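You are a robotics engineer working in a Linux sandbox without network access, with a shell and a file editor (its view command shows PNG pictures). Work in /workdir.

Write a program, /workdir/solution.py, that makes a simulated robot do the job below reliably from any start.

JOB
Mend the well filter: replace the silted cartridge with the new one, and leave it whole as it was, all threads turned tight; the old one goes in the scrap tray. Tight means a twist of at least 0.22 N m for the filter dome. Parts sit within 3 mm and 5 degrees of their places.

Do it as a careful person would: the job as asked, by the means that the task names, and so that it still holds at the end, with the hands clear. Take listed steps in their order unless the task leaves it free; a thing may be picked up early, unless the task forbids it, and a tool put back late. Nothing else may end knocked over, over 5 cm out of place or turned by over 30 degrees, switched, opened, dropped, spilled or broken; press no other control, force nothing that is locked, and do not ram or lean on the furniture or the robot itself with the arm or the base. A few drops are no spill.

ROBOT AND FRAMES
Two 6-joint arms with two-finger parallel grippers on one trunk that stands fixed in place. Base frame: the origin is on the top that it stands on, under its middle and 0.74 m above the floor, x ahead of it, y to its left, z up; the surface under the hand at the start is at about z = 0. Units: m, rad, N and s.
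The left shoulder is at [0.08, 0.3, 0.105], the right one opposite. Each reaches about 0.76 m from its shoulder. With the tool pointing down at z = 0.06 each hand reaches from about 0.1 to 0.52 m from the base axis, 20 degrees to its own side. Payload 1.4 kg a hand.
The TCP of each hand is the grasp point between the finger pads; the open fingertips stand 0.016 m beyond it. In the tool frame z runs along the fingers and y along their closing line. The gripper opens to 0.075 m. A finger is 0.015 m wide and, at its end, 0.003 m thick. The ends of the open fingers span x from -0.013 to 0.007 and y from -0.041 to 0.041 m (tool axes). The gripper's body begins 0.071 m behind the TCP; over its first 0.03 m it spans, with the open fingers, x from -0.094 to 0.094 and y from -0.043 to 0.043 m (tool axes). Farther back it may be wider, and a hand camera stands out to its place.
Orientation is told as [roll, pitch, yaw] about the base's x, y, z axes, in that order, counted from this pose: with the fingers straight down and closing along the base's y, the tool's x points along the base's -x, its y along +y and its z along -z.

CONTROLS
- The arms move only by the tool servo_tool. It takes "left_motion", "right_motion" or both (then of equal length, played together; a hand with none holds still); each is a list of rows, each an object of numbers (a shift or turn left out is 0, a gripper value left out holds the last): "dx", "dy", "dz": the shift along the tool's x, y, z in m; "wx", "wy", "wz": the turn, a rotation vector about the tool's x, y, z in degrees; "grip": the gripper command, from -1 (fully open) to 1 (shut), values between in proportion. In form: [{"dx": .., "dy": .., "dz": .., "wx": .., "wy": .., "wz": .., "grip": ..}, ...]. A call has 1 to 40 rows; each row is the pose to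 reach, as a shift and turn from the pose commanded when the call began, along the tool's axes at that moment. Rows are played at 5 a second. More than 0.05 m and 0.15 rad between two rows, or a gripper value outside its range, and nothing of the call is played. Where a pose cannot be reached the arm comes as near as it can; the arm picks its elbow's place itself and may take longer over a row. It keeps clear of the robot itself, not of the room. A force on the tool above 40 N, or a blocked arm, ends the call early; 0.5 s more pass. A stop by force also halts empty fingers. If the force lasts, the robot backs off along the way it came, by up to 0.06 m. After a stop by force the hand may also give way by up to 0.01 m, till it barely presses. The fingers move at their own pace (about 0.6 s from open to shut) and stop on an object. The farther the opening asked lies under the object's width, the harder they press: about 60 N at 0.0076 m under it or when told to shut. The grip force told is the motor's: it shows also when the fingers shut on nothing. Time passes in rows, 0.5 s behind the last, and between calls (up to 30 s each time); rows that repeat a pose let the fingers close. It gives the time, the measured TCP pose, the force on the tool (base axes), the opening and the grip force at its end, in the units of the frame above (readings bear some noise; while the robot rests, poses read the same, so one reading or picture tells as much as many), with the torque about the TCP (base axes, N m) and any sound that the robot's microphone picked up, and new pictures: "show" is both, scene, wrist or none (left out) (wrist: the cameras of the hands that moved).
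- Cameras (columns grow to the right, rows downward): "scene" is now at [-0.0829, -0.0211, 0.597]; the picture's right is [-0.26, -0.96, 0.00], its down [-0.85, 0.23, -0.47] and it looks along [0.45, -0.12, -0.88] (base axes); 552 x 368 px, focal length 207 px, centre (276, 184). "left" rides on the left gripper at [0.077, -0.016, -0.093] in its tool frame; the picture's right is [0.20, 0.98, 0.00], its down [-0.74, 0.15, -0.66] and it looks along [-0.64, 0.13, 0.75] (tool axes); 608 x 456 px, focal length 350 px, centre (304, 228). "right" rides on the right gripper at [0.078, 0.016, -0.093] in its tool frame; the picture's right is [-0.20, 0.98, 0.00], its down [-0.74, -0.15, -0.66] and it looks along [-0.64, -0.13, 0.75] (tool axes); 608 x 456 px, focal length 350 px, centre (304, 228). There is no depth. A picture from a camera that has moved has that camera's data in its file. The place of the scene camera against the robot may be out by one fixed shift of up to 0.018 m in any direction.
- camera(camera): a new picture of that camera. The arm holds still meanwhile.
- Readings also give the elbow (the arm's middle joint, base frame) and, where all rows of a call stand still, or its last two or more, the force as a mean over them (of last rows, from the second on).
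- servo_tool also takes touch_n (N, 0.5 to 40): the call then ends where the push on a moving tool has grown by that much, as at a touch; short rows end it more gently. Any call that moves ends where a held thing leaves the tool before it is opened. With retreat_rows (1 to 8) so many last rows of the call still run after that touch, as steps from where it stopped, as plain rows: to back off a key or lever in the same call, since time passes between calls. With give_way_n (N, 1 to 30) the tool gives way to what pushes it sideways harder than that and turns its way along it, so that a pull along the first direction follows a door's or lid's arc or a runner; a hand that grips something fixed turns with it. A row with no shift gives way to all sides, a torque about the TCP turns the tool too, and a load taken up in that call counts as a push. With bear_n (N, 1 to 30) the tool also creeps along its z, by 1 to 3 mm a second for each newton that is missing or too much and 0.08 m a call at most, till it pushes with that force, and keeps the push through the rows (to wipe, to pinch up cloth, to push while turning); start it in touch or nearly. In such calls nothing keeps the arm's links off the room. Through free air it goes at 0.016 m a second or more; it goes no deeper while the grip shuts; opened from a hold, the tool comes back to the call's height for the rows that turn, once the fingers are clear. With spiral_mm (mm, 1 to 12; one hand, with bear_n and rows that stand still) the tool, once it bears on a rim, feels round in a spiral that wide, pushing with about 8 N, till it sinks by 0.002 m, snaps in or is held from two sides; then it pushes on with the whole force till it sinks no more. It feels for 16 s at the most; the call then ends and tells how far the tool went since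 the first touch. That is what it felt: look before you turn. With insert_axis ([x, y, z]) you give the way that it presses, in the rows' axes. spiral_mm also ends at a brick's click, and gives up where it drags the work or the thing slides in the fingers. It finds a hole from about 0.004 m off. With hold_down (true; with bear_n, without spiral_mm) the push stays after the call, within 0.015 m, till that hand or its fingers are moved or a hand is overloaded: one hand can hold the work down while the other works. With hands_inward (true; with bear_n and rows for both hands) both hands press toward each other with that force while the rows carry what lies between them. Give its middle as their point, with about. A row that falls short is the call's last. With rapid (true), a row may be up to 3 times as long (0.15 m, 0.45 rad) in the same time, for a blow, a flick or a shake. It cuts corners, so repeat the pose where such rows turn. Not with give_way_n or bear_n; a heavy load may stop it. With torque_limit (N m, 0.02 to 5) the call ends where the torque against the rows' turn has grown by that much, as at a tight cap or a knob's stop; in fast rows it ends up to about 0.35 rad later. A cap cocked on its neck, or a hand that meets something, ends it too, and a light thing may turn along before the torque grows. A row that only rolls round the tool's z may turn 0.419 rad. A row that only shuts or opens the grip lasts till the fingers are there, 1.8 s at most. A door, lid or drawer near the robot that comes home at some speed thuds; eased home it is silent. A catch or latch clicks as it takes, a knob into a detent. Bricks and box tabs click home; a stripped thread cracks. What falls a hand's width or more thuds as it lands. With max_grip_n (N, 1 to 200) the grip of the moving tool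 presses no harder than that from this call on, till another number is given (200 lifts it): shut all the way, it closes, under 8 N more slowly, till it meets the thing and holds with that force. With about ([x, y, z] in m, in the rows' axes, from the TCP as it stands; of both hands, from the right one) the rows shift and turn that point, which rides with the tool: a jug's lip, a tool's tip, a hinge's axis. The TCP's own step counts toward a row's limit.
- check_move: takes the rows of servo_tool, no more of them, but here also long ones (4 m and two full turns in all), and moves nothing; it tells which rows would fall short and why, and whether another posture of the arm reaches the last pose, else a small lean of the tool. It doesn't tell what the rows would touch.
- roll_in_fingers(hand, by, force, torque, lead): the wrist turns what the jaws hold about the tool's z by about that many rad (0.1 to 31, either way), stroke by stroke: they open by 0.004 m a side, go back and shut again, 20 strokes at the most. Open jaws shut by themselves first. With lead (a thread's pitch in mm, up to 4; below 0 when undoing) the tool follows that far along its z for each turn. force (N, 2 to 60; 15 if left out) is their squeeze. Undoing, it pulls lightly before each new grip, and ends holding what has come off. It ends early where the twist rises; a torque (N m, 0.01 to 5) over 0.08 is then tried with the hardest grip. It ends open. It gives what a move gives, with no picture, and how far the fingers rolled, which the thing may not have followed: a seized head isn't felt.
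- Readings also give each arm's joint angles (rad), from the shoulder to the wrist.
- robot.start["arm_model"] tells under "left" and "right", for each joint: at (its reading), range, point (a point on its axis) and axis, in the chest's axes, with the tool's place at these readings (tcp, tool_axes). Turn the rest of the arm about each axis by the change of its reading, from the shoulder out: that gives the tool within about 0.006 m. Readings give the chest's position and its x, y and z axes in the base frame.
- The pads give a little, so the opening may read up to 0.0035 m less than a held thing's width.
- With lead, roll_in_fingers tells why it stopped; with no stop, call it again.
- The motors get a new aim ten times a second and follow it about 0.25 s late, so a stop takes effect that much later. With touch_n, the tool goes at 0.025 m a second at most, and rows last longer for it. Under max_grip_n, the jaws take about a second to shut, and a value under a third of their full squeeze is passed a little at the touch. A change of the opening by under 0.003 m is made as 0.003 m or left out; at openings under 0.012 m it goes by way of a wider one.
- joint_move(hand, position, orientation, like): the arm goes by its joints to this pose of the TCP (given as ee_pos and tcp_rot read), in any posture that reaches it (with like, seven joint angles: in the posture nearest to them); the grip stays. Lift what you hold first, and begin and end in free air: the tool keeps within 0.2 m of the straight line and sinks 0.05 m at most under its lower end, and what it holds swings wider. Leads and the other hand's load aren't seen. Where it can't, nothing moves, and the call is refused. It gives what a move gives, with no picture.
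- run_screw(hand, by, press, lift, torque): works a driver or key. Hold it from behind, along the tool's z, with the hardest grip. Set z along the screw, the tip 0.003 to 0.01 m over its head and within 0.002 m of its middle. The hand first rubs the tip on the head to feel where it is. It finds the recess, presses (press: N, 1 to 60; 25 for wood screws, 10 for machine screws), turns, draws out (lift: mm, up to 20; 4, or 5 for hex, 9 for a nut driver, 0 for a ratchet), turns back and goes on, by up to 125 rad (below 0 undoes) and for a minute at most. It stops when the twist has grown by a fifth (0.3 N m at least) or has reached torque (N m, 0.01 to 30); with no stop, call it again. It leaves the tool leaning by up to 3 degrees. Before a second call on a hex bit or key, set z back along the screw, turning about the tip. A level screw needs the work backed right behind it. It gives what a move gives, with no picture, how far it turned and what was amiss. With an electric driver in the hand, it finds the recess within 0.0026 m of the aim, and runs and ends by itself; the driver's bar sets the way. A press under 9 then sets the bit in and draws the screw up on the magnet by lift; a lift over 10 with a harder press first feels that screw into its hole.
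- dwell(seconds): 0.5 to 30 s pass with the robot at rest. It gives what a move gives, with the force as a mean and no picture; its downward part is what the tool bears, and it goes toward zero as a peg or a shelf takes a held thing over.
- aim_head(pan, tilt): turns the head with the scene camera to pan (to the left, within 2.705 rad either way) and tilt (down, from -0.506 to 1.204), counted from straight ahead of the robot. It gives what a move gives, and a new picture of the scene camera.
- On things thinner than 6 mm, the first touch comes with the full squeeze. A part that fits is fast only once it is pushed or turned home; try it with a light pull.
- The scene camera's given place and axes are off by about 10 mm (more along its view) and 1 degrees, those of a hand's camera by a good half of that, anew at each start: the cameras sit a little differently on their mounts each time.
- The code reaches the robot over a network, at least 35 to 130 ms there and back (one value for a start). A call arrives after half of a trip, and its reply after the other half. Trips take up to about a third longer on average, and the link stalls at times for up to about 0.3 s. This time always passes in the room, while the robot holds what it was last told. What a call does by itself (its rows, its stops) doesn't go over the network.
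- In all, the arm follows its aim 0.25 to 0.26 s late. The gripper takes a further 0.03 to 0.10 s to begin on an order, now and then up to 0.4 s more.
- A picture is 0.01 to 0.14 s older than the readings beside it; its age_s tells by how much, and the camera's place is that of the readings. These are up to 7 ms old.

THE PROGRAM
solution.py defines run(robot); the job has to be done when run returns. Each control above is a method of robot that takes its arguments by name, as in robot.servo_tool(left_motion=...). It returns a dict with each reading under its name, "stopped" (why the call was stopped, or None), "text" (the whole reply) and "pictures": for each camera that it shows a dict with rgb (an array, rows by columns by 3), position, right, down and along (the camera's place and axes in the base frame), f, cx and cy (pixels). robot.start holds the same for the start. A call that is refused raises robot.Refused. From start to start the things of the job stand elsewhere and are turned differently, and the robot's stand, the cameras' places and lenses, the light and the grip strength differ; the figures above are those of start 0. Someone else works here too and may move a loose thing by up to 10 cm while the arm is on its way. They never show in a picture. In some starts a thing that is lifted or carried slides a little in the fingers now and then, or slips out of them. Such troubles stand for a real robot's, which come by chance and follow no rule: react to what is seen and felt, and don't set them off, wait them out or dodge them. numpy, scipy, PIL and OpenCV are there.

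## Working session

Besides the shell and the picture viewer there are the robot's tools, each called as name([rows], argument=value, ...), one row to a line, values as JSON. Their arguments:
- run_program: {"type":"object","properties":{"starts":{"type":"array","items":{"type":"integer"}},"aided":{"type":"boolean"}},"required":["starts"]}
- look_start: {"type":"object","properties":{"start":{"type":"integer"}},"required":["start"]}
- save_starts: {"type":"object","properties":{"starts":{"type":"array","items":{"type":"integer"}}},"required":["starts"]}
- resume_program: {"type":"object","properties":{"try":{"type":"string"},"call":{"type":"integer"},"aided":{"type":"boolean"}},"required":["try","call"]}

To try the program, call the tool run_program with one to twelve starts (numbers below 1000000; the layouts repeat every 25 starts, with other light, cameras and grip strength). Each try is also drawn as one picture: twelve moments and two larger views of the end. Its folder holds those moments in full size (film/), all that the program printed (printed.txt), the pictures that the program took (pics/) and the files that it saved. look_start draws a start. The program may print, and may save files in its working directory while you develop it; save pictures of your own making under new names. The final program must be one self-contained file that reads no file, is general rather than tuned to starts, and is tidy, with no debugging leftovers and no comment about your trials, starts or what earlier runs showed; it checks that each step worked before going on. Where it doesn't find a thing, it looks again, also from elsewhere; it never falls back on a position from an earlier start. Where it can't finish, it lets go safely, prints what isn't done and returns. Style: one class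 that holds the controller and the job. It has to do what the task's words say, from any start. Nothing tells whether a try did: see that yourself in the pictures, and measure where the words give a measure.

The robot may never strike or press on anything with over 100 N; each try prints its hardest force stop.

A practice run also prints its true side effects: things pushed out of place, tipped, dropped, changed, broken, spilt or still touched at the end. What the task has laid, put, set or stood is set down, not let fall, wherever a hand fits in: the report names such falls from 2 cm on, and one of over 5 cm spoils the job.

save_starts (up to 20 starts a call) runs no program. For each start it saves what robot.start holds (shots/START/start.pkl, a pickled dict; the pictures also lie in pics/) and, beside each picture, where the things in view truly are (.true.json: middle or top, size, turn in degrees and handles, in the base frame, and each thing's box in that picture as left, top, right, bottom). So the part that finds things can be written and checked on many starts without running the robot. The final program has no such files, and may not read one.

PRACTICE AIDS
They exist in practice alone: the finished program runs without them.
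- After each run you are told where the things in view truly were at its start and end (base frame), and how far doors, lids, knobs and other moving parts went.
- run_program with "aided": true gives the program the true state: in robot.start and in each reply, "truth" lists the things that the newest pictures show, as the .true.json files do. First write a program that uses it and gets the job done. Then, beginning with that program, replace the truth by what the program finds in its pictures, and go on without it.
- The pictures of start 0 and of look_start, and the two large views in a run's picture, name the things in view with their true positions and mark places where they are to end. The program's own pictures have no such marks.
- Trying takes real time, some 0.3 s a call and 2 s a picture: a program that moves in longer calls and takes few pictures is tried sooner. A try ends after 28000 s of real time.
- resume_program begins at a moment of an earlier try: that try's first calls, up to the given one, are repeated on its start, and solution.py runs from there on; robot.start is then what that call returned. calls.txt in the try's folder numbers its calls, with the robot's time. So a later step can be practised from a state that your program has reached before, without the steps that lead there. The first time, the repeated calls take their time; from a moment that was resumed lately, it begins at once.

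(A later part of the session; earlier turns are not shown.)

run_program(starts=[175,177,178,179,181,183,185,187,189,190,194,197], aided=true)

```text
start 175: the program ran to its end; ended at 1836 s after 257 calls; force stops 0; side effects: none; picture: runs/061_start175/film.png
truly, at the start (base frame, m): new cartridge middle [0.073, -0.091, 0.035], turned -170.0 degrees; wire screen middle [0.25, 0.1, 0.071], turned -90.0 degrees; filter dome middle [0.25, 0.1, 0.102], turned -90.0 degrees; scrap top [0.27, -0.29, 0.004], turned -90.0 degrees; scrap tray middle [0.27, -0.29, 0.018], turned -90.0 degrees; leaflet middle [0.568, 0.021, 0.133], turned -106.0 degrees; seal grease box middle [0.665, -0.64, 0.028], turned -75.0 degrees
truly, at the end (base frame, m): new cartridge middle [0.073, -0.091, 0.035], turned -170.0 degrees; wire screen middle [0.25, 0.1, 0.071], turned -90.0 degrees; sealing bung middle [0.25, 0.1, 0.106], turned -90.0 degrees; silted cartridge middle [0.25, 0.1, 0.063], turned -90.0 degrees; scrap top [0.27, -0.29, 0.004], turned -90.0 degrees; scrap tray middle [0.27, -0.29, 0.018], turned -90.0 degrees; leaflet middle [0.568, 0.021, 0.133], turned -106.0 degrees
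Trying again, because the dome slipped out of the fingers.
Trying again, because the fallen dome can't be made out.
Trying again, because there is no clear way for the arm.
Trying again, because the fallen dome can't be made out.
Trying again, because there is no clear way for the arm.
Trying again, because the fallen dome can't be made out.
Stopped, because the fallen dome can't be made out. Not done: set the dome aside, <lambda>, <lambda>, <lambda>, <lambda>, <lambda>, <lambda>, <lambda>, scrap the old cartridge
calls 257 real 3329

start 177: the program ran to its end; ended at 1766 s after 298 calls; force stops 0; side effects: none; picture: runs/061_start177/film.png
truly, at the start (base frame, m): new cartridge middle [0.355, -0.348, 0.035], turned 86.0 degrees; wire screen middle [0.212, -0.212, 0.071], turned -45.0 degrees; filter dome middle [0.212, -0.212, 0.102], turned -45.0 degrees; scrap top [0.502, -0.474, 0.004], turned -45.0 degrees; leaflet middle [0.464, -0.139, 0.133], turned -39.0 degrees; scrap tray middle [0.502, -0.474, 0.018], turned -45.0 degrees
truly, at the end (base frame, m): new cartridge middle [0.355, -0.348, 0.035], turned 86.0 degrees; wire screen middle [0.213, -0.213, 0.071], turned -45.0 degrees; sealing bung middle [0.133, -0.242, 0.017], turned -85.0 degrees; filter dome middle [0.081, 0.145, 0.038], turned -60.0 degrees; silted cartridge middle [0.213, -0.213, 0.063], turned -45.0 degrees; scrap top [0.502, -0.474, 0.004], turned -45.0 degrees; leaflet middle [0.464, -0.139, 0.133], turned -39.0 degrees; scrap tray middle [0.502, -0.474, 0.018], turned -45.0 degrees
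Trying again, because the dome slipped out of the fingers.
Trying again, because no hand can take the fallen dome where it has to go.
Trying again, because the fallen dome is nowhere to be seen.
Trying again, because the fallen dome is nowhere to be seen.
Trying again, because no hand can take the fallen dome where it has to go.
Trying again, because the fallen dome is nowhere to be seen.
Stopped, because there is no clear way for the arm. Not done: set the dome aside, <lambda>, <lambda>, <lambda>, <lambda>, <lambda>, <lambda>, <lambda>, scrap the old cartridge
calls 298 real 3070

start 178: the program ran to its end; ended at 267 s after 132 calls; force stops 0; side effects: none; picture: runs/061_start178/film.png
truly, at the start (base frame, m): wire screen middle [0.212, -0.212, 0.071], turned -45.0 degrees; filter dome middle [0.212, -0.212, 0.102], turned -45.0 degrees; scrap top [0.502, -0.474, 0.004], turned -45.0 degrees; leaflet middle [0.582, -0.171, 0.133], turned -57.0 degrees; scrap tray middle [0.502, -0.474, 0.018], turned -45.0 degrees
truly, at the end (base frame, m): new cartridge middle [0.274, -0.411, 0.035], turned 109.0 degrees; wire screen middle [0.212, -0.212, 0.071], turned -45.0 degrees; sealing bung middle [0.212, -0.212, 0.106], turned -45.0 degrees; filter dome middle [0.142, -0.001, 0.049], turned 75.0 degrees
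Trying again, because the dome slipped out of the fingers.
aceback (most recent call last):
  File "solution.py", line 1762, in run
    v.work()
    ~~~~~~^^
  File "solution.py", line 1678, in <lambda>
    old=getattr(FilterService,name); f=lambda self,*a,**k:fn(old,self,*a,**k); f.__name__=name; setattr(FilterService,name,f)
                                                          ~~^^^^^^^^^^^^^^^^^
  File "solution.py", line 1787, in _workD
    if not GATHER: return old(v)
                          ~~~^^^
  File "solution.py", line 1636, in work
    steps[0]()
    ~~~~~~~~^^
  File "solution.py", line 1601, in scrap_the_old_cartridge
    if self.things["old cartridge"].on != "tray":
       ~~~~~~~~~~~^^^^^^^^^^^^^^^^^
KeyError: 'old cartridge'

calls 132 real 484

start 179: the program ran to its end; ended at 411 s after 197 calls; force stops 0; side effects: none; picture: runs/061_start179/film.png
truly, at the start (base frame, m): new cartridge middle [0.334, 0.124, 0.035], turned 77.0 degrees; wire screen middle [0.212, 0.212, 0.071], turned 45.0 degrees; filter dome middle [0.212, 0.212, 0.102], turned 45.0 degrees; scrap top [0.474, 0.502, 0.004], turned 45.0 degrees; scrap tray middle [0.474, 0.502, 0.018], turned 45.0 degrees
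truly, at the end (base frame, m): new cartridge middle [0.328, 0.12, 0.035], turned 73.0 degrees; wire screen middle [0.212, 0.212, 0.071], turned 45.0 degrees; sealing bung middle [0.212, 0.212, 0.106], turned 45.0 degrees; filter dome middle [0.31, 0.367, 0.049], turned -165.0 degrees; silted cartridge middle [0.212, 0.212, 0.063], turned 45.0 degrees; scrap top [0.481, 0.511, 0.004], turned 46.0 degrees; scrap tray middle [0.481, 0.511, 0.018], turned 46.0 degrees; leaflet middle [-0.015, 0.505, 0.133], turned 48.0 degrees
Trying again, because the dome slipped out of the fingers.
aceback (most recent call last):
  File "solution.py", line 1762, in run
    v.work()
    ~~~~~~^^
  File "solution.py", line 1678, in <lambda>
    old=getattr(FilterService,name); f=lambda self,*a,**k:fn(old,self,*a,**k); f.__name__=name; setattr(FilterService,name,f)
                                                          ~~^^^^^^^^^^^^^^^^^
  File "solution.py", line 1787, in _workD
    if not GATHER: return old(v)
                          ~~~^^^
  File "solution.py", line 1636, in work
    steps[0]()
    ~~~~~~~~^^
  File "solution.py", line 1601, in scrap_the_old_cartridge
    if self.things["old cartridge"].on != "tray":
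       ~~~~~~~~~~~^^^^^^^^^^^^^^^^^
KeyError: 'old cartridge'

calls 197 real 765

start 181: the program ran to its end; ended at 987 s after 225 calls; force stops 0; side effects: none; picture: runs/061_start181/film.png
truly, at the start (base frame, m): new cartridge middle [0.474, -0.278, 0.035], turned 120.0 degrees; wire screen middle [0.247, -0.177, 0.071], turned -45.0 degrees; filter dome middle [0.247, -0.177, 0.102], turned -45.0 degrees; scrap tray middle [0.537, -0.438, 0.018], turned -45.0 degrees; leaflet middle [0.486, 0.008, 0.133], turned -41.0 degrees
truly, at the end (base frame, m): new cartridge middle [0.474, -0.278, 0.035], turned 120.0 degrees; wire screen middle [0.247, -0.177, 0.071], turned -45.0 degrees; sealing bung middle [0.247, -0.177, 0.106], turned -45.0 degrees; scrap top [0.57, -0.462, 0.004], turned -36.0 degrees; leaflet middle [0.486, 0.008, 0.133], turned -41.0 degrees; scrap tray middle [0.57, -0.462, 0.018], turned -36.0 degrees
Trying again, because the dome slipped out of the fingers.
Trying again, because there is no clear way for the arm.
Trying again, because there is no clear way for the arm.
Trying again, because there is no clear way for the arm.
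Trying again, because there is no clear way for the arm.
Trying again, because there is no clear way for the arm.
Stopped, because there is no clear way for the arm. Not done: set the dome aside, <lambda>, <lambda>, <lambda>, <lambda>, <lambda>, <lambda>, <lambda>, scrap the old cartridge
calls 225 real 1841

start 183: the program ran to its end; ended at 253 s after 127 calls; force stops 0; side effects: none; picture: runs/061_start183/film.png
truly, at the start (base frame, m): new cartridge middle [0.39, -0.314, 0.035], turned 94.0 degrees; wire screen middle [0.247, -0.177, 0.071], turned -45.0 degrees; filter dome middle [0.247, -0.177, 0.102], turned -45.0 degrees; scrap tray middle [0.537, -0.438, 0.018], turned -45.0 degrees; leaflet middle [0.517, 0.011, 0.133], turned -50.0 degrees
truly, at the end (base frame, m): new cartridge middle [0.39, -0.314, 0.035], turned 94.0 degrees; wire screen middle [0.247, -0.177, 0.071], turned -45.0 degrees; sealing bung middle [0.247, -0.177, 0.106], turned -45.0 degrees; filter dome middle [0.177, 0.034, 0.049], turned 69.0 degrees; leaflet middle [0.517, 0.011, 0.133], turned -50.0 degrees
Trying again, because the dome slipped out of the fingers.
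aceback (most recent call last):
  File "solution.py", line 1762, in run
    v.work()
    ~~~~~~^^
  File "solution.py", line 1678, in <lambda>
    old=getattr(FilterService,name); f=lambda self,*a,**k:fn(old,self,*a,**k); f.__name__=name; setattr(FilterService,name,f)
                                                          ~~^^^^^^^^^^^^^^^^^
  File "solution.py", line 1787, in _workD
    if not GATHER: return old(v)
                          ~~~^^^
  File "solution.py", line 1636, in work
    steps[0]()
    ~~~~~~~~^^
  File "solution.py", line 1601, in scrap_the_old_cartridge
    if self.things["old cartridge"].on != "tray":
       ~~~~~~~~~~~^^^^^^^^^^^^^^^^^
KeyError: 'old cartridge'

calls 127 real 458

start 185: the program ran to its end; ended at 452 s after 177 calls; force stops 0; side effects: none; picture: runs/061_start185/film.png
truly, at the start (base frame, m): new cartridge middle [0.386, -0.152, 0.035], turned -138.0 degrees; wire screen middle [0.283, -0.212, 0.071], turned -45.0 degrees; filter dome middle [0.283, -0.212, 0.102], turned -40.0 degrees; scrap top [0.429, -0.431, 0.004], turned -54.0 degrees; scrap tray middle [0.429, -0.431, 0.018], turned -54.0 degrees; leaflet middle [0.555, -0.002, 0.133], turned -45.0 degrees
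truly, at the end (base frame, m): new cartridge middle [0.386, -0.152, 0.035], turned -138.0 degrees; wire screen middle [0.283, -0.212, 0.071], turned -45.0 degrees; sealing bung middle [0.283, -0.212, 0.106], turned -45.0 degrees; filter dome middle [0.219, -0.005, 0.037], turned -106.0 degrees; silted cartridge middle [0.283, -0.212, 0.063], turned -45.0 degrees; scrap top [0.429, -0.431, 0.004], turned -54.0 degrees; scrap tray middle [0.429, -0.431, 0.018], turned -54.0 degrees; leaflet middle [0.555, -0.002, 0.133], turned -45.0 degrees
Trying again, because the dome slipped out of the fingers.
Trying again, because there is no clear way for the arm.
Trying again, because there is no clear way for the arm.
Trying again, because there is no clear way for the arm.
Trying again, because there is no clear way for the arm.
Trying again, because there is no clear way for the arm.
Stopped, because there is no clear way for the arm. Not done: set the dome aside, <lambda>, <lambda>, <lambda>, <lambda>, <lambda>, <lambda>, <lambda>, scrap the old cartridge
calls 177 real 890

start 187: the program ran to its end; ended at 687 s after 161 calls; force stops 0; side effects: none; picture: runs/061_start187/film.png
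truly, at the start (base frame, m): new cartridge middle [0.414, -0.323, 0.035], turned 115.0 degrees; wire screen middle [0.247, -0.177, 0.071], turned -45.0 degrees; filter dome middle [0.247, -0.177, 0.102], turned -45.0 degrees; scrap tray middle [0.537, -0.438, 0.018], turned -45.0 degrees; leaflet middle [0.607, -0.177, 0.133], turned -58.0 degrees
truly, at the end (base frame, m): new cartridge middle [0.414, -0.323, 0.035], turned 115.0 degrees; wire screen middle [0.247, -0.177, 0.071], turned -45.0 degrees; sealing bung middle [0.247, -0.177, 0.106], turned -45.0 degrees; filter dome middle [0.273, 0.05, 0.038], turned 134.0 degrees; silted cartridge middle [0.247, -0.177, 0.063], turned -45.0 degrees; scrap top [0.537, -0.438, 0.004], turned -45.0 degrees; leaflet middle [0.607, -0.177, 0.133], turned -58.0 degrees; scrap tray middle [0.537, -0.438, 0.018], turned -45.0 degrees
Trying again, because the dome slipped out of the fingers.
Trying again, because the hand's camera doesn't make out the filter.
Trying again, because the hand's camera doesn't make out the filter.
Trying again, because the hand's camera doesn't make out the filter.
Trying again, because the hand's camera doesn't make out the filter.
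Trying again, because the hand's camera doesn't make out the filter.
Stopped, because the hand's camera doesn't make out the filter. Not done: set the dome aside, <lambda>, <lambda>, <lambda>, <lambda>, <lambda>, <lambda>, <lambda>, scrap the old cartridge
calls 161 real 1402

start 189: the program ran to its end; ended at 386 s after 189 calls; force stops 0; side effects: none; picture: runs/061_start189/film.png
truly, at the start (base frame, m): new cartridge middle [0.239, -0.369, 0.035], turned 46.0 degrees; wire screen middle [0.247, -0.177, 0.071], turned -45.0 degrees; filter dome middle [0.247, -0.177, 0.102], turned -45.0 degrees; scrap tray middle [0.537, -0.438, 0.018], turned -45.0 degrees; leaflet middle [0.584, -0.111, 0.133], turned -37.0 degrees
truly, at the end (base frame, m): new cartridge middle [0.239, -0.369, 0.035], turned 46.0 degrees; wire screen middle [0.247, -0.177, 0.071], turned -45.0 degrees; sealing bung middle [0.247, -0.177, 0.106], turned -45.0 degrees; filter dome middle [0.149, 0.064, 0.049], turned -69.0 degrees; silted cartridge middle [0.247, -0.177, 0.063], turned -45.0 degrees; scrap top [0.537, -0.438, 0.004], turned -45.0 degrees; leaflet middle [0.584, -0.111, 0.133], turned -37.0 degrees; scrap tray middle [0.537, -0.438, 0.018], turned -45.0 degrees
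Trying again, because the dome slipped out of the fingers.
aceback (most recent call last):
  File "solution.py", line 1762, in run
    v.work()
    ~~~~~~^^
  File "solution.py", line 1678, in <lambda>
    old=getattr(FilterService,name); f=lambda self,*a,**k:fn(old,self,*a,**k); f.__name__=name; setattr(FilterService,name,f)
                                                          ~~^^^^^^^^^^^^^^^^^
  File "solution.py", line 1787, in _workD
    if not GATHER: return old(v)
                          ~~~^^^
  File "solution.py", line 1636, in work
    steps[0]()
    ~~~~~~~~^^
  File "solution.py", line 1601, in scrap_the_old_cartridge
    if self.things["old cartridge"].on != "tray":
       ~~~~~~~~~~~^^^^^^^^^^^^^^^^^
KeyError: 'old cartridge'

calls 189 real 712

start 190: the program ran to its end; ended at 464 s after 252 calls; force stops 0; side effects: none; picture: runs/061_start190/film.png
truly, at the start (base frame, m): new cartridge middle [0.319, 0.386, 0.035], turned 40.0 degrees; wire screen middle [0.389, 0.318, 0.071], turned -135.0 degrees; sealing bung middle [0.389, 0.318, 0.106], turned -135.0 degrees; filter dome middle [0.389, 0.318, 0.102], turned -135.0 degrees; silted cartridge middle [0.389, 0.318, 0.063], turned -135.0 degrees; scrap top [0.214, 0.1, 0.004], turned 126.0 degrees; scrap tray middle [0.214, 0.1, 0.018], turned 126.0 degrees; leaflet middle [0.569, 0.02, 0.133], turned -148.0 degrees; seal grease box middle [0.159, -0.499, 0.028], turned -120.0 degrees
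truly, at the end (base frame, m): new cartridge middle [0.319, 0.386, 0.035], turned 40.0 degrees; wire screen middle [0.389, 0.318, 0.071], turned -135.0 degrees; sealing bung middle [0.389, 0.318, 0.106], turned -135.0 degrees; filter dome middle [0.448, 0.185, 0.049], turned -16.0 degrees; silted cartridge middle [0.389, 0.318, 0.063], turned -135.0 degrees; scrap top [0.214, 0.1, 0.004], turned 126.0 degrees; leaflet middle [0.569, 0.02, 0.133], turned -148.0 degrees; scrap tray middle [0.214, 0.1, 0.018], turned 126.0 degrees; seal grease box middle [0.159, -0.499, 0.028], turned -120.0 degrees
Trying again, because the dome slipped out of the fingers.
Trying again, because the dome couldn't be taken.
aceback (most recent call last):
  File "solution.py", line 1762, in run
    v.work()
    ~~~~~~^^
  File "solution.py", line 1678, in <lambda>
    old=getattr(FilterService,name); f=lambda self,*a,**k:fn(old,self,*a,**k); f.__name__=name; setattr(FilterService,name,f)
                                                          ~~^^^^^^^^^^^^^^^^^
  File "solution.py", line 1787, in _workD
    if not GATHER: return old(v)
                          ~~~^^^
  File "solution.py", line 1636, in work
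    steps[0]()
    ~~~~~~~~^^
  File "solution.py", line 1601, in scrap_the_old_cartridge
    if self.things["old cartridge"].on != "tray":
       ~~~~~~~~~~~^^^^^^^^^^^^^^^^^
KeyError: 'old cartridge'

calls 252 real 816

start 194: the program ran to its end; ended at 420 s after 206 calls; force stops 0; side effects: none; picture: runs/061_start194/film.png
truly, at the start (base frame, m): new cartridge middle [0.377, -0.293, 0.035], turned 62.0 degrees; wire screen middle [0.247, -0.177, 0.071], turned -45.0 degrees; filter dome middle [0.247, -0.177, 0.102], turned -45.0 degrees; scrap tray middle [0.537, -0.438, 0.018], turned -45.0 degrees; leaflet middle [0.544, -0.06, 0.133], turned -47.0 degrees
truly, at the end (base frame, m): new cartridge middle [0.377, -0.293, 0.035], turned 62.0 degrees; wire screen middle [0.247, -0.178, 0.071], turned -45.0 degrees; sealing bung middle [0.247, -0.178, 0.106], turned -45.0 degrees; filter dome middle [0.178, 0.064, 0.049], turned -62.0 degrees; silted cartridge middle [0.247, -0.177, 0.063], turned -45.0 degrees; scrap top [0.537, -0.438, 0.004], turned -45.0 degrees; scrap tray middle [0.537, -0.438, 0.018], turned -45.0 degrees; leaflet middle [0.544, -0.06, 0.133], turned -47.0 degrees
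Trying again, because the dome slipped out of the fingers.
Trying again, because no hand can take the fallen dome where it has to go.
aceback (most recent call last):
  File "solution.py", line 1762, in run
    v.work()
    ~~~~~~^^
  File "solution.py", line 1678, in <lambda>
    old=getattr(FilterService,name); f=lambda self,*a,**k:fn(old,self,*a,**k); f.__name__=name; setattr(FilterService,name,f)
                                                          ~~^^^^^^^^^^^^^^^^^
  File "solution.py", line 1787, in _workD
    if not GATHER: return old(v)
                          ~~~^^^
  File "solution.py", line 1636, in work
    steps[0]()
    ~~~~~~~~^^
  File "solution.py", line 1601, in scrap_the_old_cartridge
    if self.things["old cartridge"].on != "tray":
       ~~~~~~~~~~~^^^^^^^^^^^^^^^^^
KeyError: 'old cartridge'

calls 206 real 808

start 197: the program ran to its end; ended at 356 s after 188 calls; force stops 0; side effects: none; picture: runs/061_start197/film.png
truly, at the start (base frame, m): new cartridge middle [0.324, 0.051, 0.035], turned 137.0 degrees; wire screen middle [0.2, 0.15, 0.071], turned -90.0 degrees; filter dome middle [0.2, 0.15, 0.102], turned -90.0 degrees; scrap top [0.22, -0.24, 0.004], turned -90.0 degrees; leaflet middle [0.517, 0.148, 0.133], turned -79.0 degrees; scrap tray middle [0.22, -0.24, 0.018], turned -90.0 degrees; seal grease box middle [0.615, -0.59, 0.028], turned -75.0 degrees
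truly, at the end (base frame, m): new cartridge middle [0.324, 0.051, 0.035], turned 137.0 degrees; wire screen middle [0.199, 0.151, 0.071], turned -102.0 degrees; sealing bung middle [0.2, 0.15, 0.106], turned -106.0 degrees; filter dome middle [0.084, 0.05, 0.049], turned -51.0 degrees; silted cartridge middle [0.2, 0.151, 0.063], turned -96.0 degrees; scrap top [0.22, -0.24, 0.004], turned -90.0 degrees; scrap tray middle [0.22, -0.24, 0.018], turned -90.0 degrees; seal grease box middle [0.615, -0.59, 0.028], turned -75.0 degrees
Trying again, because the dome slipped out of the fingers.
aceback (most recent call last):
  File "solution.py", line 1762, in run
    v.work()
    ~~~~~~^^
  File "solution.py", line 1678, in <lambda>
    old=getattr(FilterService,name); f=lambda self,*a,**k:fn(old,self,*a,**k); f.__name__=name; setattr(FilterService,name,f)
                                                          ~~^^^^^^^^^^^^^^^^^
  File "solution.py", line 1787, in _workD
    if not GATHER: return old(v)
                          ~~~^^^
  File "solution.py", line 1636, in work
    steps[0]()
    ~~~~~~~~^^
  File "solution.py", line 1601, in scrap_the_old_cartridge
    if self.things["old cartridge"].on != "tray":
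       ~~~~~~~~~~~^^^^^^^^^^^^^^^^^
KeyError: 'old cartridge'

calls 188 real 635
```

```bash
cd /workdir; ls; wc -l src/*.py; cat mk.sh; ls runs | tail -30
```

```text
chk.sh
lg.sh
lq.sh
mk.sh
mkd.sh
pics
runs
shots
solution.py
src
start0
work
  296 src/a_head.py
  157 src/b_arm.py
  332 src/b_vision.py
  290 src/c_motion.py
  580 src/d_job.py
 1655 total
#!/bin/bash
cd /workdir
if [ "$1" = final ]; then cat src/*.py > solution.py; else cat src/*.py work/debug.py | sed 's/^        if any(matched\[name\] < MATCHED/        self.clarity = matched\n&/; s/^        if score > 0.08:/        self.score = score\n&/; s/^        return score > 0.25/        self.scores = [round(float(f[0]), 2) for f in finds]\n&/' > solution.py; [ -n "$1" ] && echo "RESUME=('$1','$2')" >> solution.py; fi
python -m pyflakes solution.py 2>/dev/null | grep -v "imported but\|redefinition\|RESUME\|never used" ; python -c "import ast;ast.parse(open('solution.py').read())"
055_start169
055_start172
056_start299
056_start300
056_start301
056_start302
056_start303
056_start304
056_start305
056_start306
056_start307
056_start308
056_start309
056_start310
057_start310
058_start10
059_start310
060_start310
061_start175
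061_start177
061_start178
061_start179
061_start181
061_start183
061_start185
061_start187
061_start189
061_start190
061_start194
061_start197
```

```bash
cd /workdir; cat src/a_head.py src/b_arm.py
```

```text
"""Replaces the cartridge of a well filter.

The dome is unscrewed and set aside, and so is the screen with its bung. The silted
cartridge goes into the scrap tray, the new one takes its seat, and screen and dome
go back on. The scene camera finds things roughly. The hand cameras fit the things'
outlines, and the same fit estimates how far each arm truly is from where its motors
read it. Poses are 4 x 4 matrices in the base frame; a thing's origin is its foot.
"""
from contextlib import suppress
from types import SimpleNamespace as Record

import cv2
import numpy as np
from scipy.linalg import block_diag
from scipy.ndimage import map_coordinates
from scipy.spatial import ConvexHull
from scipy.spatial.transform import Rotation

MM, DEG = 1e-3, np.pi / 180
UP = np.array([0.0, 0.0, 1.0])
DOWNWARD = np.diag([-1.0, 1.0, -1.0, 1.0])
JOINTS = [0, 1, 3, 4, 5, 6]
BLUE, PALE, STEEL, DARK, RED, BROWN, MESH, SHADE = range(8)


# ---------------------------------------------------------------- rigid motions

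def pose(shift=(0, 0, 0), turn=(0, 0, 0)):
    """The 4 x 4 pose of a shift and a rotation vector."""
    result = np.eye(4)
    result[:3, :3] = cv2.Rodrigues(np.array(turn, float))[0]
    result[:3, 3] = shift
    return result


def framed(position, axes):
    """The pose with this position and these three axes."""
    result = pose(position)
    result[:3, :3] = Rotation.from_matrix(np.transpose(axes)).as_matrix()
    return result


def camera_pose(picture):
    return framed(picture["position"], [picture[axis] for axis in ("right", "down", "along")])


def upright(point, yaw=0.0):
    return pose(point, yaw * UP)


def raised(place, height):
    return pose(height * UP) @ place


def turned(place, turn, pivot):
    """A pose turned by a rotation vector about a point."""
    return pose(pivot, turn) @ pose(-np.asarray(pivot)) @ place


def gap(start, end):
    """The shift and the rotation vector from one pose to another."""
    turn = Rotation.from_matrix(end[:3, :3] @ start[:3, :3].T).as_rotvec()
    return end[:3, 3] - start[:3, 3], turn


def blend(start, end, share):
    shift, turn = gap(start, end)
    return pose(shift * share) @ turned(start, turn * share, start[:3, 3])


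def between(start, end, step):
    """Even steps on the straight way from one pose to another."""
    shift, turn = gap(start, end)
    count = int(max(norm(shift) / step, norm(turn) / 0.11)) + 1
    return [blend(start, end, k / count) for k in range(1, count + 1)]


def direction(heading):
    return np.array([np.cos(heading), np.sin(heading), 0])


def hand_pose(point, heading, tilt):
    """The tool at a point, with its fingers tilted from straight down toward a heading."""
    return upright(point, heading) @ pose(turn=(0, -tilt, 0)) @ DOWNWARD


def apply(place, points):
    return points @ np.swapaxes(place[..., :3, :3], -1, -2) + place[..., None, :3, 3]


def norm(vectors):
    return np.linalg.norm(vectors, axis=-1)


def wrap(angle, period=2 * np.pi):
    return (angle + period / 2) % period - period / 2


def align(yaw, near):
    """Of the two headings along a line with this yaw, the one nearer to a given one."""
    return near + wrap(yaw - near, np.pi)


def yaw_of(place):
    """The direction at right angles to a pose's y axis, seen from above."""
    return np.arctan2(-place[0, 1], place[1, 1])


def lean_of(place, heading):
    """How far a pose's z axis leans from straight up toward a heading."""
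    return np.arctan2(place[:3, 2] @ direction(heading), place[2, 2])


def is_upright(place):
    return place[2, 2] > 0.95


def spun(place, like):
    """A pose turned about its own z axis till its y axis follows that of another."""
    return place @ pose(turn=yaw_of(np.linalg.inv(place) @ like) * UP)


def ramp(values, low, high):
    return np.clip((values - low) / (high - low), 0, 1)


def grid(*axes):
    return np.stack(np.meshgrid(*axes, indexing="ij"), -1).reshape(-1, len(axes))


def span(half, step):
    return np.arange(-round(half / step), round(half / step) + 1) * step


def standing(rows):
    """Upright poses from rows of x, y, z and yaw."""
    result = np.tile(np.eye(4), (len(rows), 1, 1))
    result[:, :3, :3] = Rotation.from_rotvec(rows[:, 3:] * UP).as_matrix()
    result[:, :3, 3] = rows[:, :3]
    return result


# ---------------------------------------------------------------- shapes (in mm)

def box(xs, ys, zs):
    return grid(xs, ys, zs)


def prism(radius, bottom, top, count=24):
    angles = np.arange(count) * 2 * np.pi / count
    return np.array([(radius * np.cos(a), radius * np.sin(a), z) for a in angles for z in (bottom, top)])


def line(start, end, outward, material, step=3.0):
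    """Edge samples: point, tangent, outward direction and the material inside."""
    start, end = np.array(start, float), np.array(end, float)
    count = max(2, int(norm(end - start) / step))
    tangent = (end - start) / norm(end - start)
    return [(*(start + (end - start) * (k + 0.5) / count), *tangent, *outward, material) for k in range(count)]


def polygon(corners, material, step=3.0):
    corners = np.array(corners, float)
    samples = []
    for start, end in zip(corners, np.roll(corners, 1, 0)):
        outward = (start + end) / 2 - corners.mean(0)
        samples += line(start, end, outward / norm(outward), material, step)
    return samples


def plate(x, y, z, length, width, material, step=3.0):
    signs = (1, 1), (1, -1), (-1, -1), (-1, 1)
    return polygon([(x + i * length / 2, y + j * width / 2, z) for i, j in signs], material, step)


def disc(x, y, z, radius, material, count):
    angles = np.arange(count) * 2 * np.pi / count
    return [(x + radius * c, y + radius * s, z, -s, c, 0, c, s, 0, material)
            for c, s in zip(np.cos(angles), np.sin(angles))]


def drum(radius, bottom, top, material, ends=(-1, 1), step=3.0):
    """Silhouette samples of a cylinder: radius, height, share of the arc, end and material."""
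    heights = np.arange(bottom + step / 2, top, step)
    shares = np.linspace(-0.92, 0.92, int(2.9 * radius / step))
    return ([(radius, z, side, 0, material) for z in heights for side in (-1, 1)]
            + [(radius, top if end > 0 else bottom, share, end, material) for end in ends for share in shares])


def arc(radius, height):
    """Samples of the near half of a ring round a cylinder."""
    return [(radius, height, share, 2, SHADE) for _, _, share, _, _ in drum(radius, 0, 0, SHADE, [1])]


def shape(solids, edges=(), drums=(), wall=0, grip=0, reach=0, stride=8, period=0):
    """A thing as convex solids, fixed edges and silhouettes that move with the eye.

    Where the edges top a wall of some height, those that face the eye drop to its foot.
    grip is the height at which the thing is held, and reach how far beyond the TCP that
    point lies. stride is the step of a search for the thing, and period the turn in
    degrees after which it looks the same, 0 for a round one.
    """
    edges, drums, corners = np.reshape(edges, (-1, 10)), np.reshape(drums, (-1, 5)), np.vstack(solids) * MM
    planes = [np.unique(ConvexHull(np.multiply(s, MM)).equations.round(7), axis=0) for s in solids]
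    return Record(planes=planes, corners=corners, radius=norm(corners[:, :2]).max(), height=corners[:, 2].max(),
                  wall=wall * MM, grip=grip * MM * UP, reach=reach * MM, stride=stride * MM, period=period * DEG,
                  edges=edges[:, :9] * ([MM] * 3 + [1] * 6), drums=drums[:, :4] * [MM, MM, 1, 1],
                  material=np.r_[edges[:, 9], drums[:, 4]].astype(int))


def outline(form, eyes):
    """Points, tangents and outward directions of a shape's edges, seen from each eye.

    Seen nearly along its axis, a cylinder shows no sides and no near arcs; these get no tangent.
    """
    radius, height, share, end = form.drums.T
    x, y, z = eyes.T[:, :, None]
    half = np.arccos(np.minimum(radius / np.hypot(x, y), 1))
    far = np.sign(z - height) == end
    angle = np.arctan2(y, x) + np.where(far, np.pi + share * (np.pi - half), share * half)
    c, s, level, shown = np.cos(angle), np.sin(angle), np.sign(abs(end)), far | (half > 0.5)
    columns = radius * c, radius * s, height, -s * level * shown, c * level * shown, (1 - level) * shown, c, s, end
    fixed = np.repeat(form.edges[None], len(eyes), 0)
    fixed[..., 2] -= form.wall * (((eyes[:, None] - fixed[..., :3]) * fixed[..., 6:]).sum(-1) > 0)
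    return np.split(np.concatenate([fixed, np.stack(np.broadcast_arrays(*columns), -1)], 1), 3, -1)


def resting(form, tilt):
    """The pose of a shape that rests on the bench at a tilt, with its middle over the origin."""
    place = pose(turn=(0, tilt, 0))
    return pose((-np.sin(tilt) * form.height / 2, 0, -apply(place, form.corners)[:, 2].min())) @ place


def distance(form, points):
    """A lower bound of the distance from points, in the shape's frame, to its solids."""
    return np.min([(points @ p[:, :3].T + p[:, 3]).max(-1) for p in form.planes], 0)


def blocks(form, eye, points, shrink=0.8 * MM):
    """Whether the shape lies between the eye and each of the points."""
    blocked = np.zeros(len(points), bool)
    for planes in form.planes:
        start = planes[:, :3] @ eye + planes[:, 3] + shrink
        rate = (points - eye) @ planes[:, :3].T + 1e-12
        crossing = -start / rate
        blocked |= np.where(rate < 0, crossing, 0).max(1).clip(0) < np.where(rate > 0, crossing, 1).min(1).clip(max=1)
    return blocked


def cartridge(material, core):
    return shape([prism(24, 0, 68.8)], disc(0, 0, 68.7, *core, 24) + disc(0, 0, 68.2, 23.9, SHADE, 36),
                 drum(23.9, 1, 67.8, material), grip=58)


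def dome(rib, grip):
    return shape([prism(41, 0, 14), prism(35.8, 14, 75), box((-26, 26), (-6, 6), (75, 96))], rib,
                 drum(41.5, 2, 12, BLUE, []) + drum(41, 12, 12.6, BLUE, [1]) + drum(35.8, 70.1, 74.1, BLUE)
                 + ([] if rib else drum(41, 0, 0, BLUE, [-1])), grip=grip)


def finger_section(z, back, outer):
    return box((back, 7), (0, outer), (z,))


SHAPES = {
    "filter": shape(
        [box((-110, 110), (-60, 60), (0, 14)), prism(41, 14, 50), prism(35, 50, 63),
         box((-106, 106), (-12, 12), (20, 47)), box((-226, -154), (-60, 10), (0, 22))],
        plate(0, -52, 14, 130, 12.2, PALE) + [s for x in (-72, 72) for s in plate(x, -32, 14, 26.2, 12.2, PALE)]
        + [s for x in (-98, 98) for y in (-48, 48) for s in disc(x, y, 14, 3.9, STEEL, 10)],
        drum(43.6, 14.5, 15, BLUE, [-1]) + drum(41.1, 22, 49.7, BLUE, [1]) + drum(34.1, 63, 63.5, BLUE, [1]),
        stride=10, period=360),
    "dome": dome(plate(0, 0, 95.3, 54.1, 12, SHADE) + plate(0, 0, 76.8, 54.6, 12.4, SHADE), grip=97),
    "fallen dome": dome([], grip=55),
    "screen": shape([prism(28.2, 0, 60)], disc(0, 0, 59.8, 28.2, STEEL, 48) + disc(0, 0, 60, 12, SHADE, 24),
                    arc(28, 5) + arc(28, 52) + [s for k in range(6) for s in arc(27.5, 17.5 + 5.6 * k)[::2]]
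                    + drum(27.9, 0, 59.8, MESH), grip=50),
    "bung": shape([prism(8, 0, 12), prism(22, 12, 16), prism(9, 16, 32)], (),
                  arc(21.8, 16.3) + arc(9, 31) + drum(8.8, 0.5, 11, DARK, [-1], 1.5)
                  + drum(21.75, 11.4, 16.1, DARK) + drum(9.1, 16, 31.3, DARK, [1], 1), grip=28, reach=8, stride=6),
    "old cartridge": cartridge(BROWN, (12, STEEL)),
    "new cartridge": cartridge(PALE, (9.5, DARK)),
    "tray": shape([box((-95, 95), (-70, 70), (0, 35))],
                  [s for s in plate(0, 0, 35, 188, 138, RED, 5) if abs(s[0]) < 83 or abs(s[1]) < 58],
                  wall=34, stride=22, period=180),
    "leaflet": shape([np.vstack([box((-210, 210), (-97, 97), (0,)), box((-210, 210), (45, 60), (265,))])],
                     polygon([(-210, -96, 0), (210, -96, 0), (210, 55, 265), (-210, 55, 265)], PALE, 30),
                     stride=35, period=360),
    "wall": shape([box((-2000, 2000), (500, 2000), (0, 1000))]),  # in the filter's frame
    "finger": shape(
        [np.vstack([finger_section(15, -3, 2), finger_section(-10, -25, 6)]),
         np.vstack([finger_section(-10, -25, 6), finger_section(-55, -55, 23), finger_section(-71, -55, 27)])],
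        line((7.3, 2.5, 12), (7.35, 5.3, -4), (0, 1, 0), DARK, 2) + line((7.75, 9.3, -20), (8, 19.5, -45), (0, 1, 0), DARK)
        + line((-6.7, -0.5, 11), (-29.2, 0.3, -15), (0, -1, 0), DARK)
        + line((5.4, 0.7, 16), (5.4, 2.3, 16), (1, 0, 1), DARK, 0.25)),
}


# Heights of the parts' feet in the filter, and what each must clear to come off.
SEATS = {"dome": 0.053, "screen": 0.04, "bung": 0.089, "old cartridge": 0.028, "new cartridge": 0.028}
CLEAR_HEIGHT = {"dome": 0.122, "screen": 0.098, "bung": 0.101, "old cartridge": 0.064, "new cartridge": 0.064}
WIDTHS = {"dome": 0.0125, "fallen dome": 0.068, "screen": 0.055, "bung": 0.017,
          "old cartridge": 0.046, "new cartridge": 0.046}
SQUEEZE = {"dome": 200, "fallen dome": 50, "screen": 50, "bung": 40, "old cartridge": 45, "new cartridge": 45}
LEAD, THREAD_ANGLE = 3 * MM / (2 * np.pi), 6 * np.pi
THREAD_START = SEATS["dome"] + LEAD * THREAD_ANGLE
TIGHT = 0.9  # N m as the motors read it, which leaves room for their friction

# The tilts in degrees at which a part comes to rest after a fall, and from which a hand can right it.
RESTS = {"fallen dome": (0, 95), "screen": (0, 90), "bung": (0, 41), "old cartridge": (0, 90), "new cartridge": (0, 90)}

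# The score from which a search counts as a find, the share of an outline that a fit has to
# match where that isn't half, and the extra room left round roughly known things.
CLEARLY = {"filter": 0.33, "leaflet": 0.35, "tray": 0.45, "new cartridge": 0.65, "old cartridge": 0.3,
           "dome": 0.3, "fallen dome": 0.3, "screen": 0.3, "bung": 0.4}
MATCHED = {"screen": 0.43, "filter": 0.75}
DOUBT = {"leaflet": 20 * MM, "wall": 10 * MM, "tray": 5 * MM}

# How far a thing may be from its recorded pose: shifts along and turns about its own axes.
FIXED = np.full(6, 1e-5)
SEATED = np.r_[1.5 * MM, 1.5 * MM, 1.5 * MM, 1 * DEG, 1 * DEG, 1e-5]
TURNING = np.r_[1 * MM, 1 * MM, 1 * MM, 0.3 * DEG, 0.3 * DEG, 2 * DEG]
LOOSE = np.r_[4 * MM, 4 * MM, 1e-5, 1e-5, 1e-5, 2 * DEG]

# Calibration views of the filter: swing and tilt in degrees, distance behind it and height.
VIEWS = [(0, 15, 0.07, 0.2), (40, 10, 0.07, 0.18), (70, 5, 0.06, 0.18), (0, 25, 0.07, 0.18),
         (-40, 10, 0.07, 0.18), (-70, 5, 0.06, 0.18), (0, 10, 0.04, 0.19)]
SWINGS = np.array([0, 15, -15, 30, -30, 50, -50, 70, -70, 90, -90]) * DEG
TILTS = np.array([10, 3, 16, 19, 22, 25, 28, 34, 40, -5]) * DEG
RANGE = 0.6  # how far from its stand an arm works
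ELBOW_BEND = 45 * DEG  # a straighter arm strays from where its motors read it
ARMS_APART = 37 * MM  # any closer, and the robot itself holds the arm back

ROW = "dx", "dy", "dz", "wx", "wy", "wz"
FRICTION = np.array([0.04, 0.1, 0.15, 0.5, 0.4, 0.55]) * DEG
POLE = np.c_[np.linspace((0, 0, 0.01), (-0.16, 0, 0.31), 10), [0.055] + [0.028] * 9]
TRUNK = np.c_[np.linspace((0, 0, 0), (0, 0, 0.4), 14), np.full(14, 0.03)]

# Spheres round the gripper's body, camera and wrist, in the tool frame: x, y, z and radius.
HAND = np.vstack([np.c_[grid((-78, -39, 0, 39, 78), (-27, 27), (-88,)), np.full(10, 19)],
                  [(80, 0, -100, 34), (40, 0, -115, 25), (-44, 0, -125, 45), (-44, 0, -175, 45)]]) * MM
FINGER = np.array([(1, 1, 13, 4), (-3, 2, 3, 6), (-16, 3, -12, 8), (0, 5, -14, 7), (-32, 8, -32, 10),
                   (-3, 8, -32, 9), (-45, 14, -55, 14), (-8, 14, -55, 14)]) * MM

# Standard deviations of an arm's errors: joint offsets, sag, its stand, its camera's
# mount, and what is left over at one posture.
ARM_SPREAD = np.r_[[2 * DEG] * 6, [1 * DEG] * 3, 15 * MM, 15 * MM, 6 * MM, 0.5 * DEG, 0.5 * DEG, 3 * DEG,
                   [4.5 * MM] * 3, [0.6 * DEG] * 3, [0.7 * MM] * 3, [0.2 * DEG] * 3]


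class FilterService:
    """The controller of the robot and the steps of the job."""

    def __init__(self, robot):
        self.robot = robot
        self.pivot = np.zeros(3)
        self.things, self.fallen, self.decoys, self.origin = {}, set(), [], None
        self.arms = [self.describe_arm(side) for side in ("left", "right")]
        self.gaze, self.overviews = robot.start["head pan, tilt"], []
        self.take_readings(robot.start)
        for arm in self.arms:
            arm.aim, arm.sense = arm.q, np.zeros(6)

    # ------------------------------------------------------------ the arms and their errors

    def describe_arm(self, side):
        start = self.robot.start
        model, chest = start["arm_model"][side], framed(start["chest position"], start["chest axes"])
        axes = np.array(model["axis"])[JOINTS] @ chest[:3, :3].T
        zero, limits = np.array(model["at"])[JOINTS], np.array(model["range"])[JOINTS].T
        limits[0, 2] = ELBOW_BEND
        return Record(side=side, zero=zero, q=zero, rest=zero, limits=limits, shunned=[],
                      points=apply(chest, np.array(model["point"])[JOINTS]), axes=axes / norm(axes)[:, None],
                      tcp=chest @ framed(model["tcp"], model["tool_axes"]),
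                      mount=np.linalg.inv(self.reading(start, side)) @ camera_pose(start["pictures"][side]),
                      errors=np.zeros(len(ARM_SPREAD)), cov=np.diag(ARM_SPREAD ** 2), calibrated=False)

    @staticmethod
    def reading(reply, side):
        turn = Rotation.from_euler("xyz", reply[side + "_tcp_rot"]).as_rotvec()
        return pose(reply[side + "_ee_pos"], turn) @ DOWNWARD

    def take_readings(self, reply):
        """Takes over the joint angles; what was learnt of a posture fades as the arm leaves it."""
        self.reply = reply
        for arm in self.arms:
            angles = np.array(reply[arm.side + "_joint angles"])[JOINTS]
            q = self.correct(arm, angles, self.chain(arm, angles)[0], self.reading(reply, arm.side))
            keep = np.r_[np.ones(21), np.full(6, np.exp(-norm(q - arm.q) / 0.5))]
            arm.errors = arm.errors * keep
            arm.cov = arm.cov * np.outer(keep, keep) + np.diag((1 - keep ** 2) * ARM_SPREAD ** 2)
            arm.q, arm.width = q, reply[arm.side + "_grip_width"]

    @staticmethod
    def chain(arm, q):
        """The tool's pose at these joint angles, with a point on each joint's axis and the axes."""
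        place, points, axes = np.eye(4), [], []
        for point, axis, angle in zip(arm.points, arm.axes, q - arm.zero):
            points.append(place[:3, :3] @ point + place[:3, 3])
            axes.append(place[:3, :3] @ axis)
            link = pose(point, axis * angle)
            link[:3, 3] -= link[:3, :3] @ point
            place = place @ link
        return place @ arm.tcp, np.array(points), np.array(axes)

    def correct(self, arm, q, now, goal):
        """One Newton step of the joints that takes the tool from one pose toward another."""
        tool, points, axes = self.chain(arm, q)
        jacobian = np.vstack([np.cross(axes, tool[:3, 3] - points).T, 0.2 * axes.T])
        shift, turn = gap(now, goal)
        step = jacobian.T @ np.linalg.solve(jacobian @ jacobian.T + 1e-6 * np.eye(6), np.r_[shift, 0.2 * turn])
        return q + step * min(1, 0.5 / (abs(step).max() + 1e-9))

    def stand(self, arm, errors=None):
        """Where this arm's base frame truly lies, with the filter taken as fixed."""
        errors = arm.errors if errors is None else errors
        return turned(pose(errors[9:12]), errors[12:15], self.pivot)

    def tool(self, arm=None, q=None, errors=None):
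        """The true pose of an arm's tool."""
        arm = arm or self.arm
        q, errors = arm.q if q is None else q, arm.errors if errors is None else errors
        tool, points, axes = self.chain(arm, q)
        levers = np.cross(axes, tool[:3, 3] - points)[:, 2] / 0.3
        true_q = q + errors[:6] + np.r_[0, errors[6:9], 0, 0] * levers
        return self.stand(arm, errors) @ self.chain(arm, true_q)[0] @ pose(errors[21:24], errors[24:27])

    def solve(self, arm, goal, q=None):
        """The joint angles that bring the tool truly to a pose, or None."""
        q = arm.q if q is None else q
        back = np.linalg.inv(self.stand(arm))
        for _ in range(16):
            q, before = self.correct(arm, q, back @ self.tool(arm, q), back @ goal), q
            if abs(q - before).max() < 2e-3:
                return q
        return None

    def fingers(self, arm, width=None):
        """The poses of the two fingers in the tool frame; one is the other's mirror image."""
        finger = pose((0, (arm.width if width is None else width) / 2, 0))
        return finger, np.diag([1.0, -1, 1, 1]) @ finger

    def spheres(self, arm, q, width=None):
        """Centres and radii of spheres that cover an arm and its hand."""
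        tool, (_, points, axes) = self.tool(arm, q), self.chain(arm, q)
        crook = points[2] + 0.24 * np.cross(points[3] - points[2], axes[2])
        bones = (points[1], points[2], 7), (crook, points[3], 7), (points[4], points[5], 2)
        links = apply(self.stand(arm), np.vstack([np.linspace(*bone) for bone in bones]))
        hand = np.vstack([HAND[:, :3]] + [apply(f, FINGER[:, :3]) for f in self.fingers(arm, width)])
        radii = np.r_[np.full(len(links), 42 * MM), HAND[:, 3], FINGER[:, 3], FINGER[:, 3]]
        return np.vstack([links, apply(tool, hand)]), radii
```

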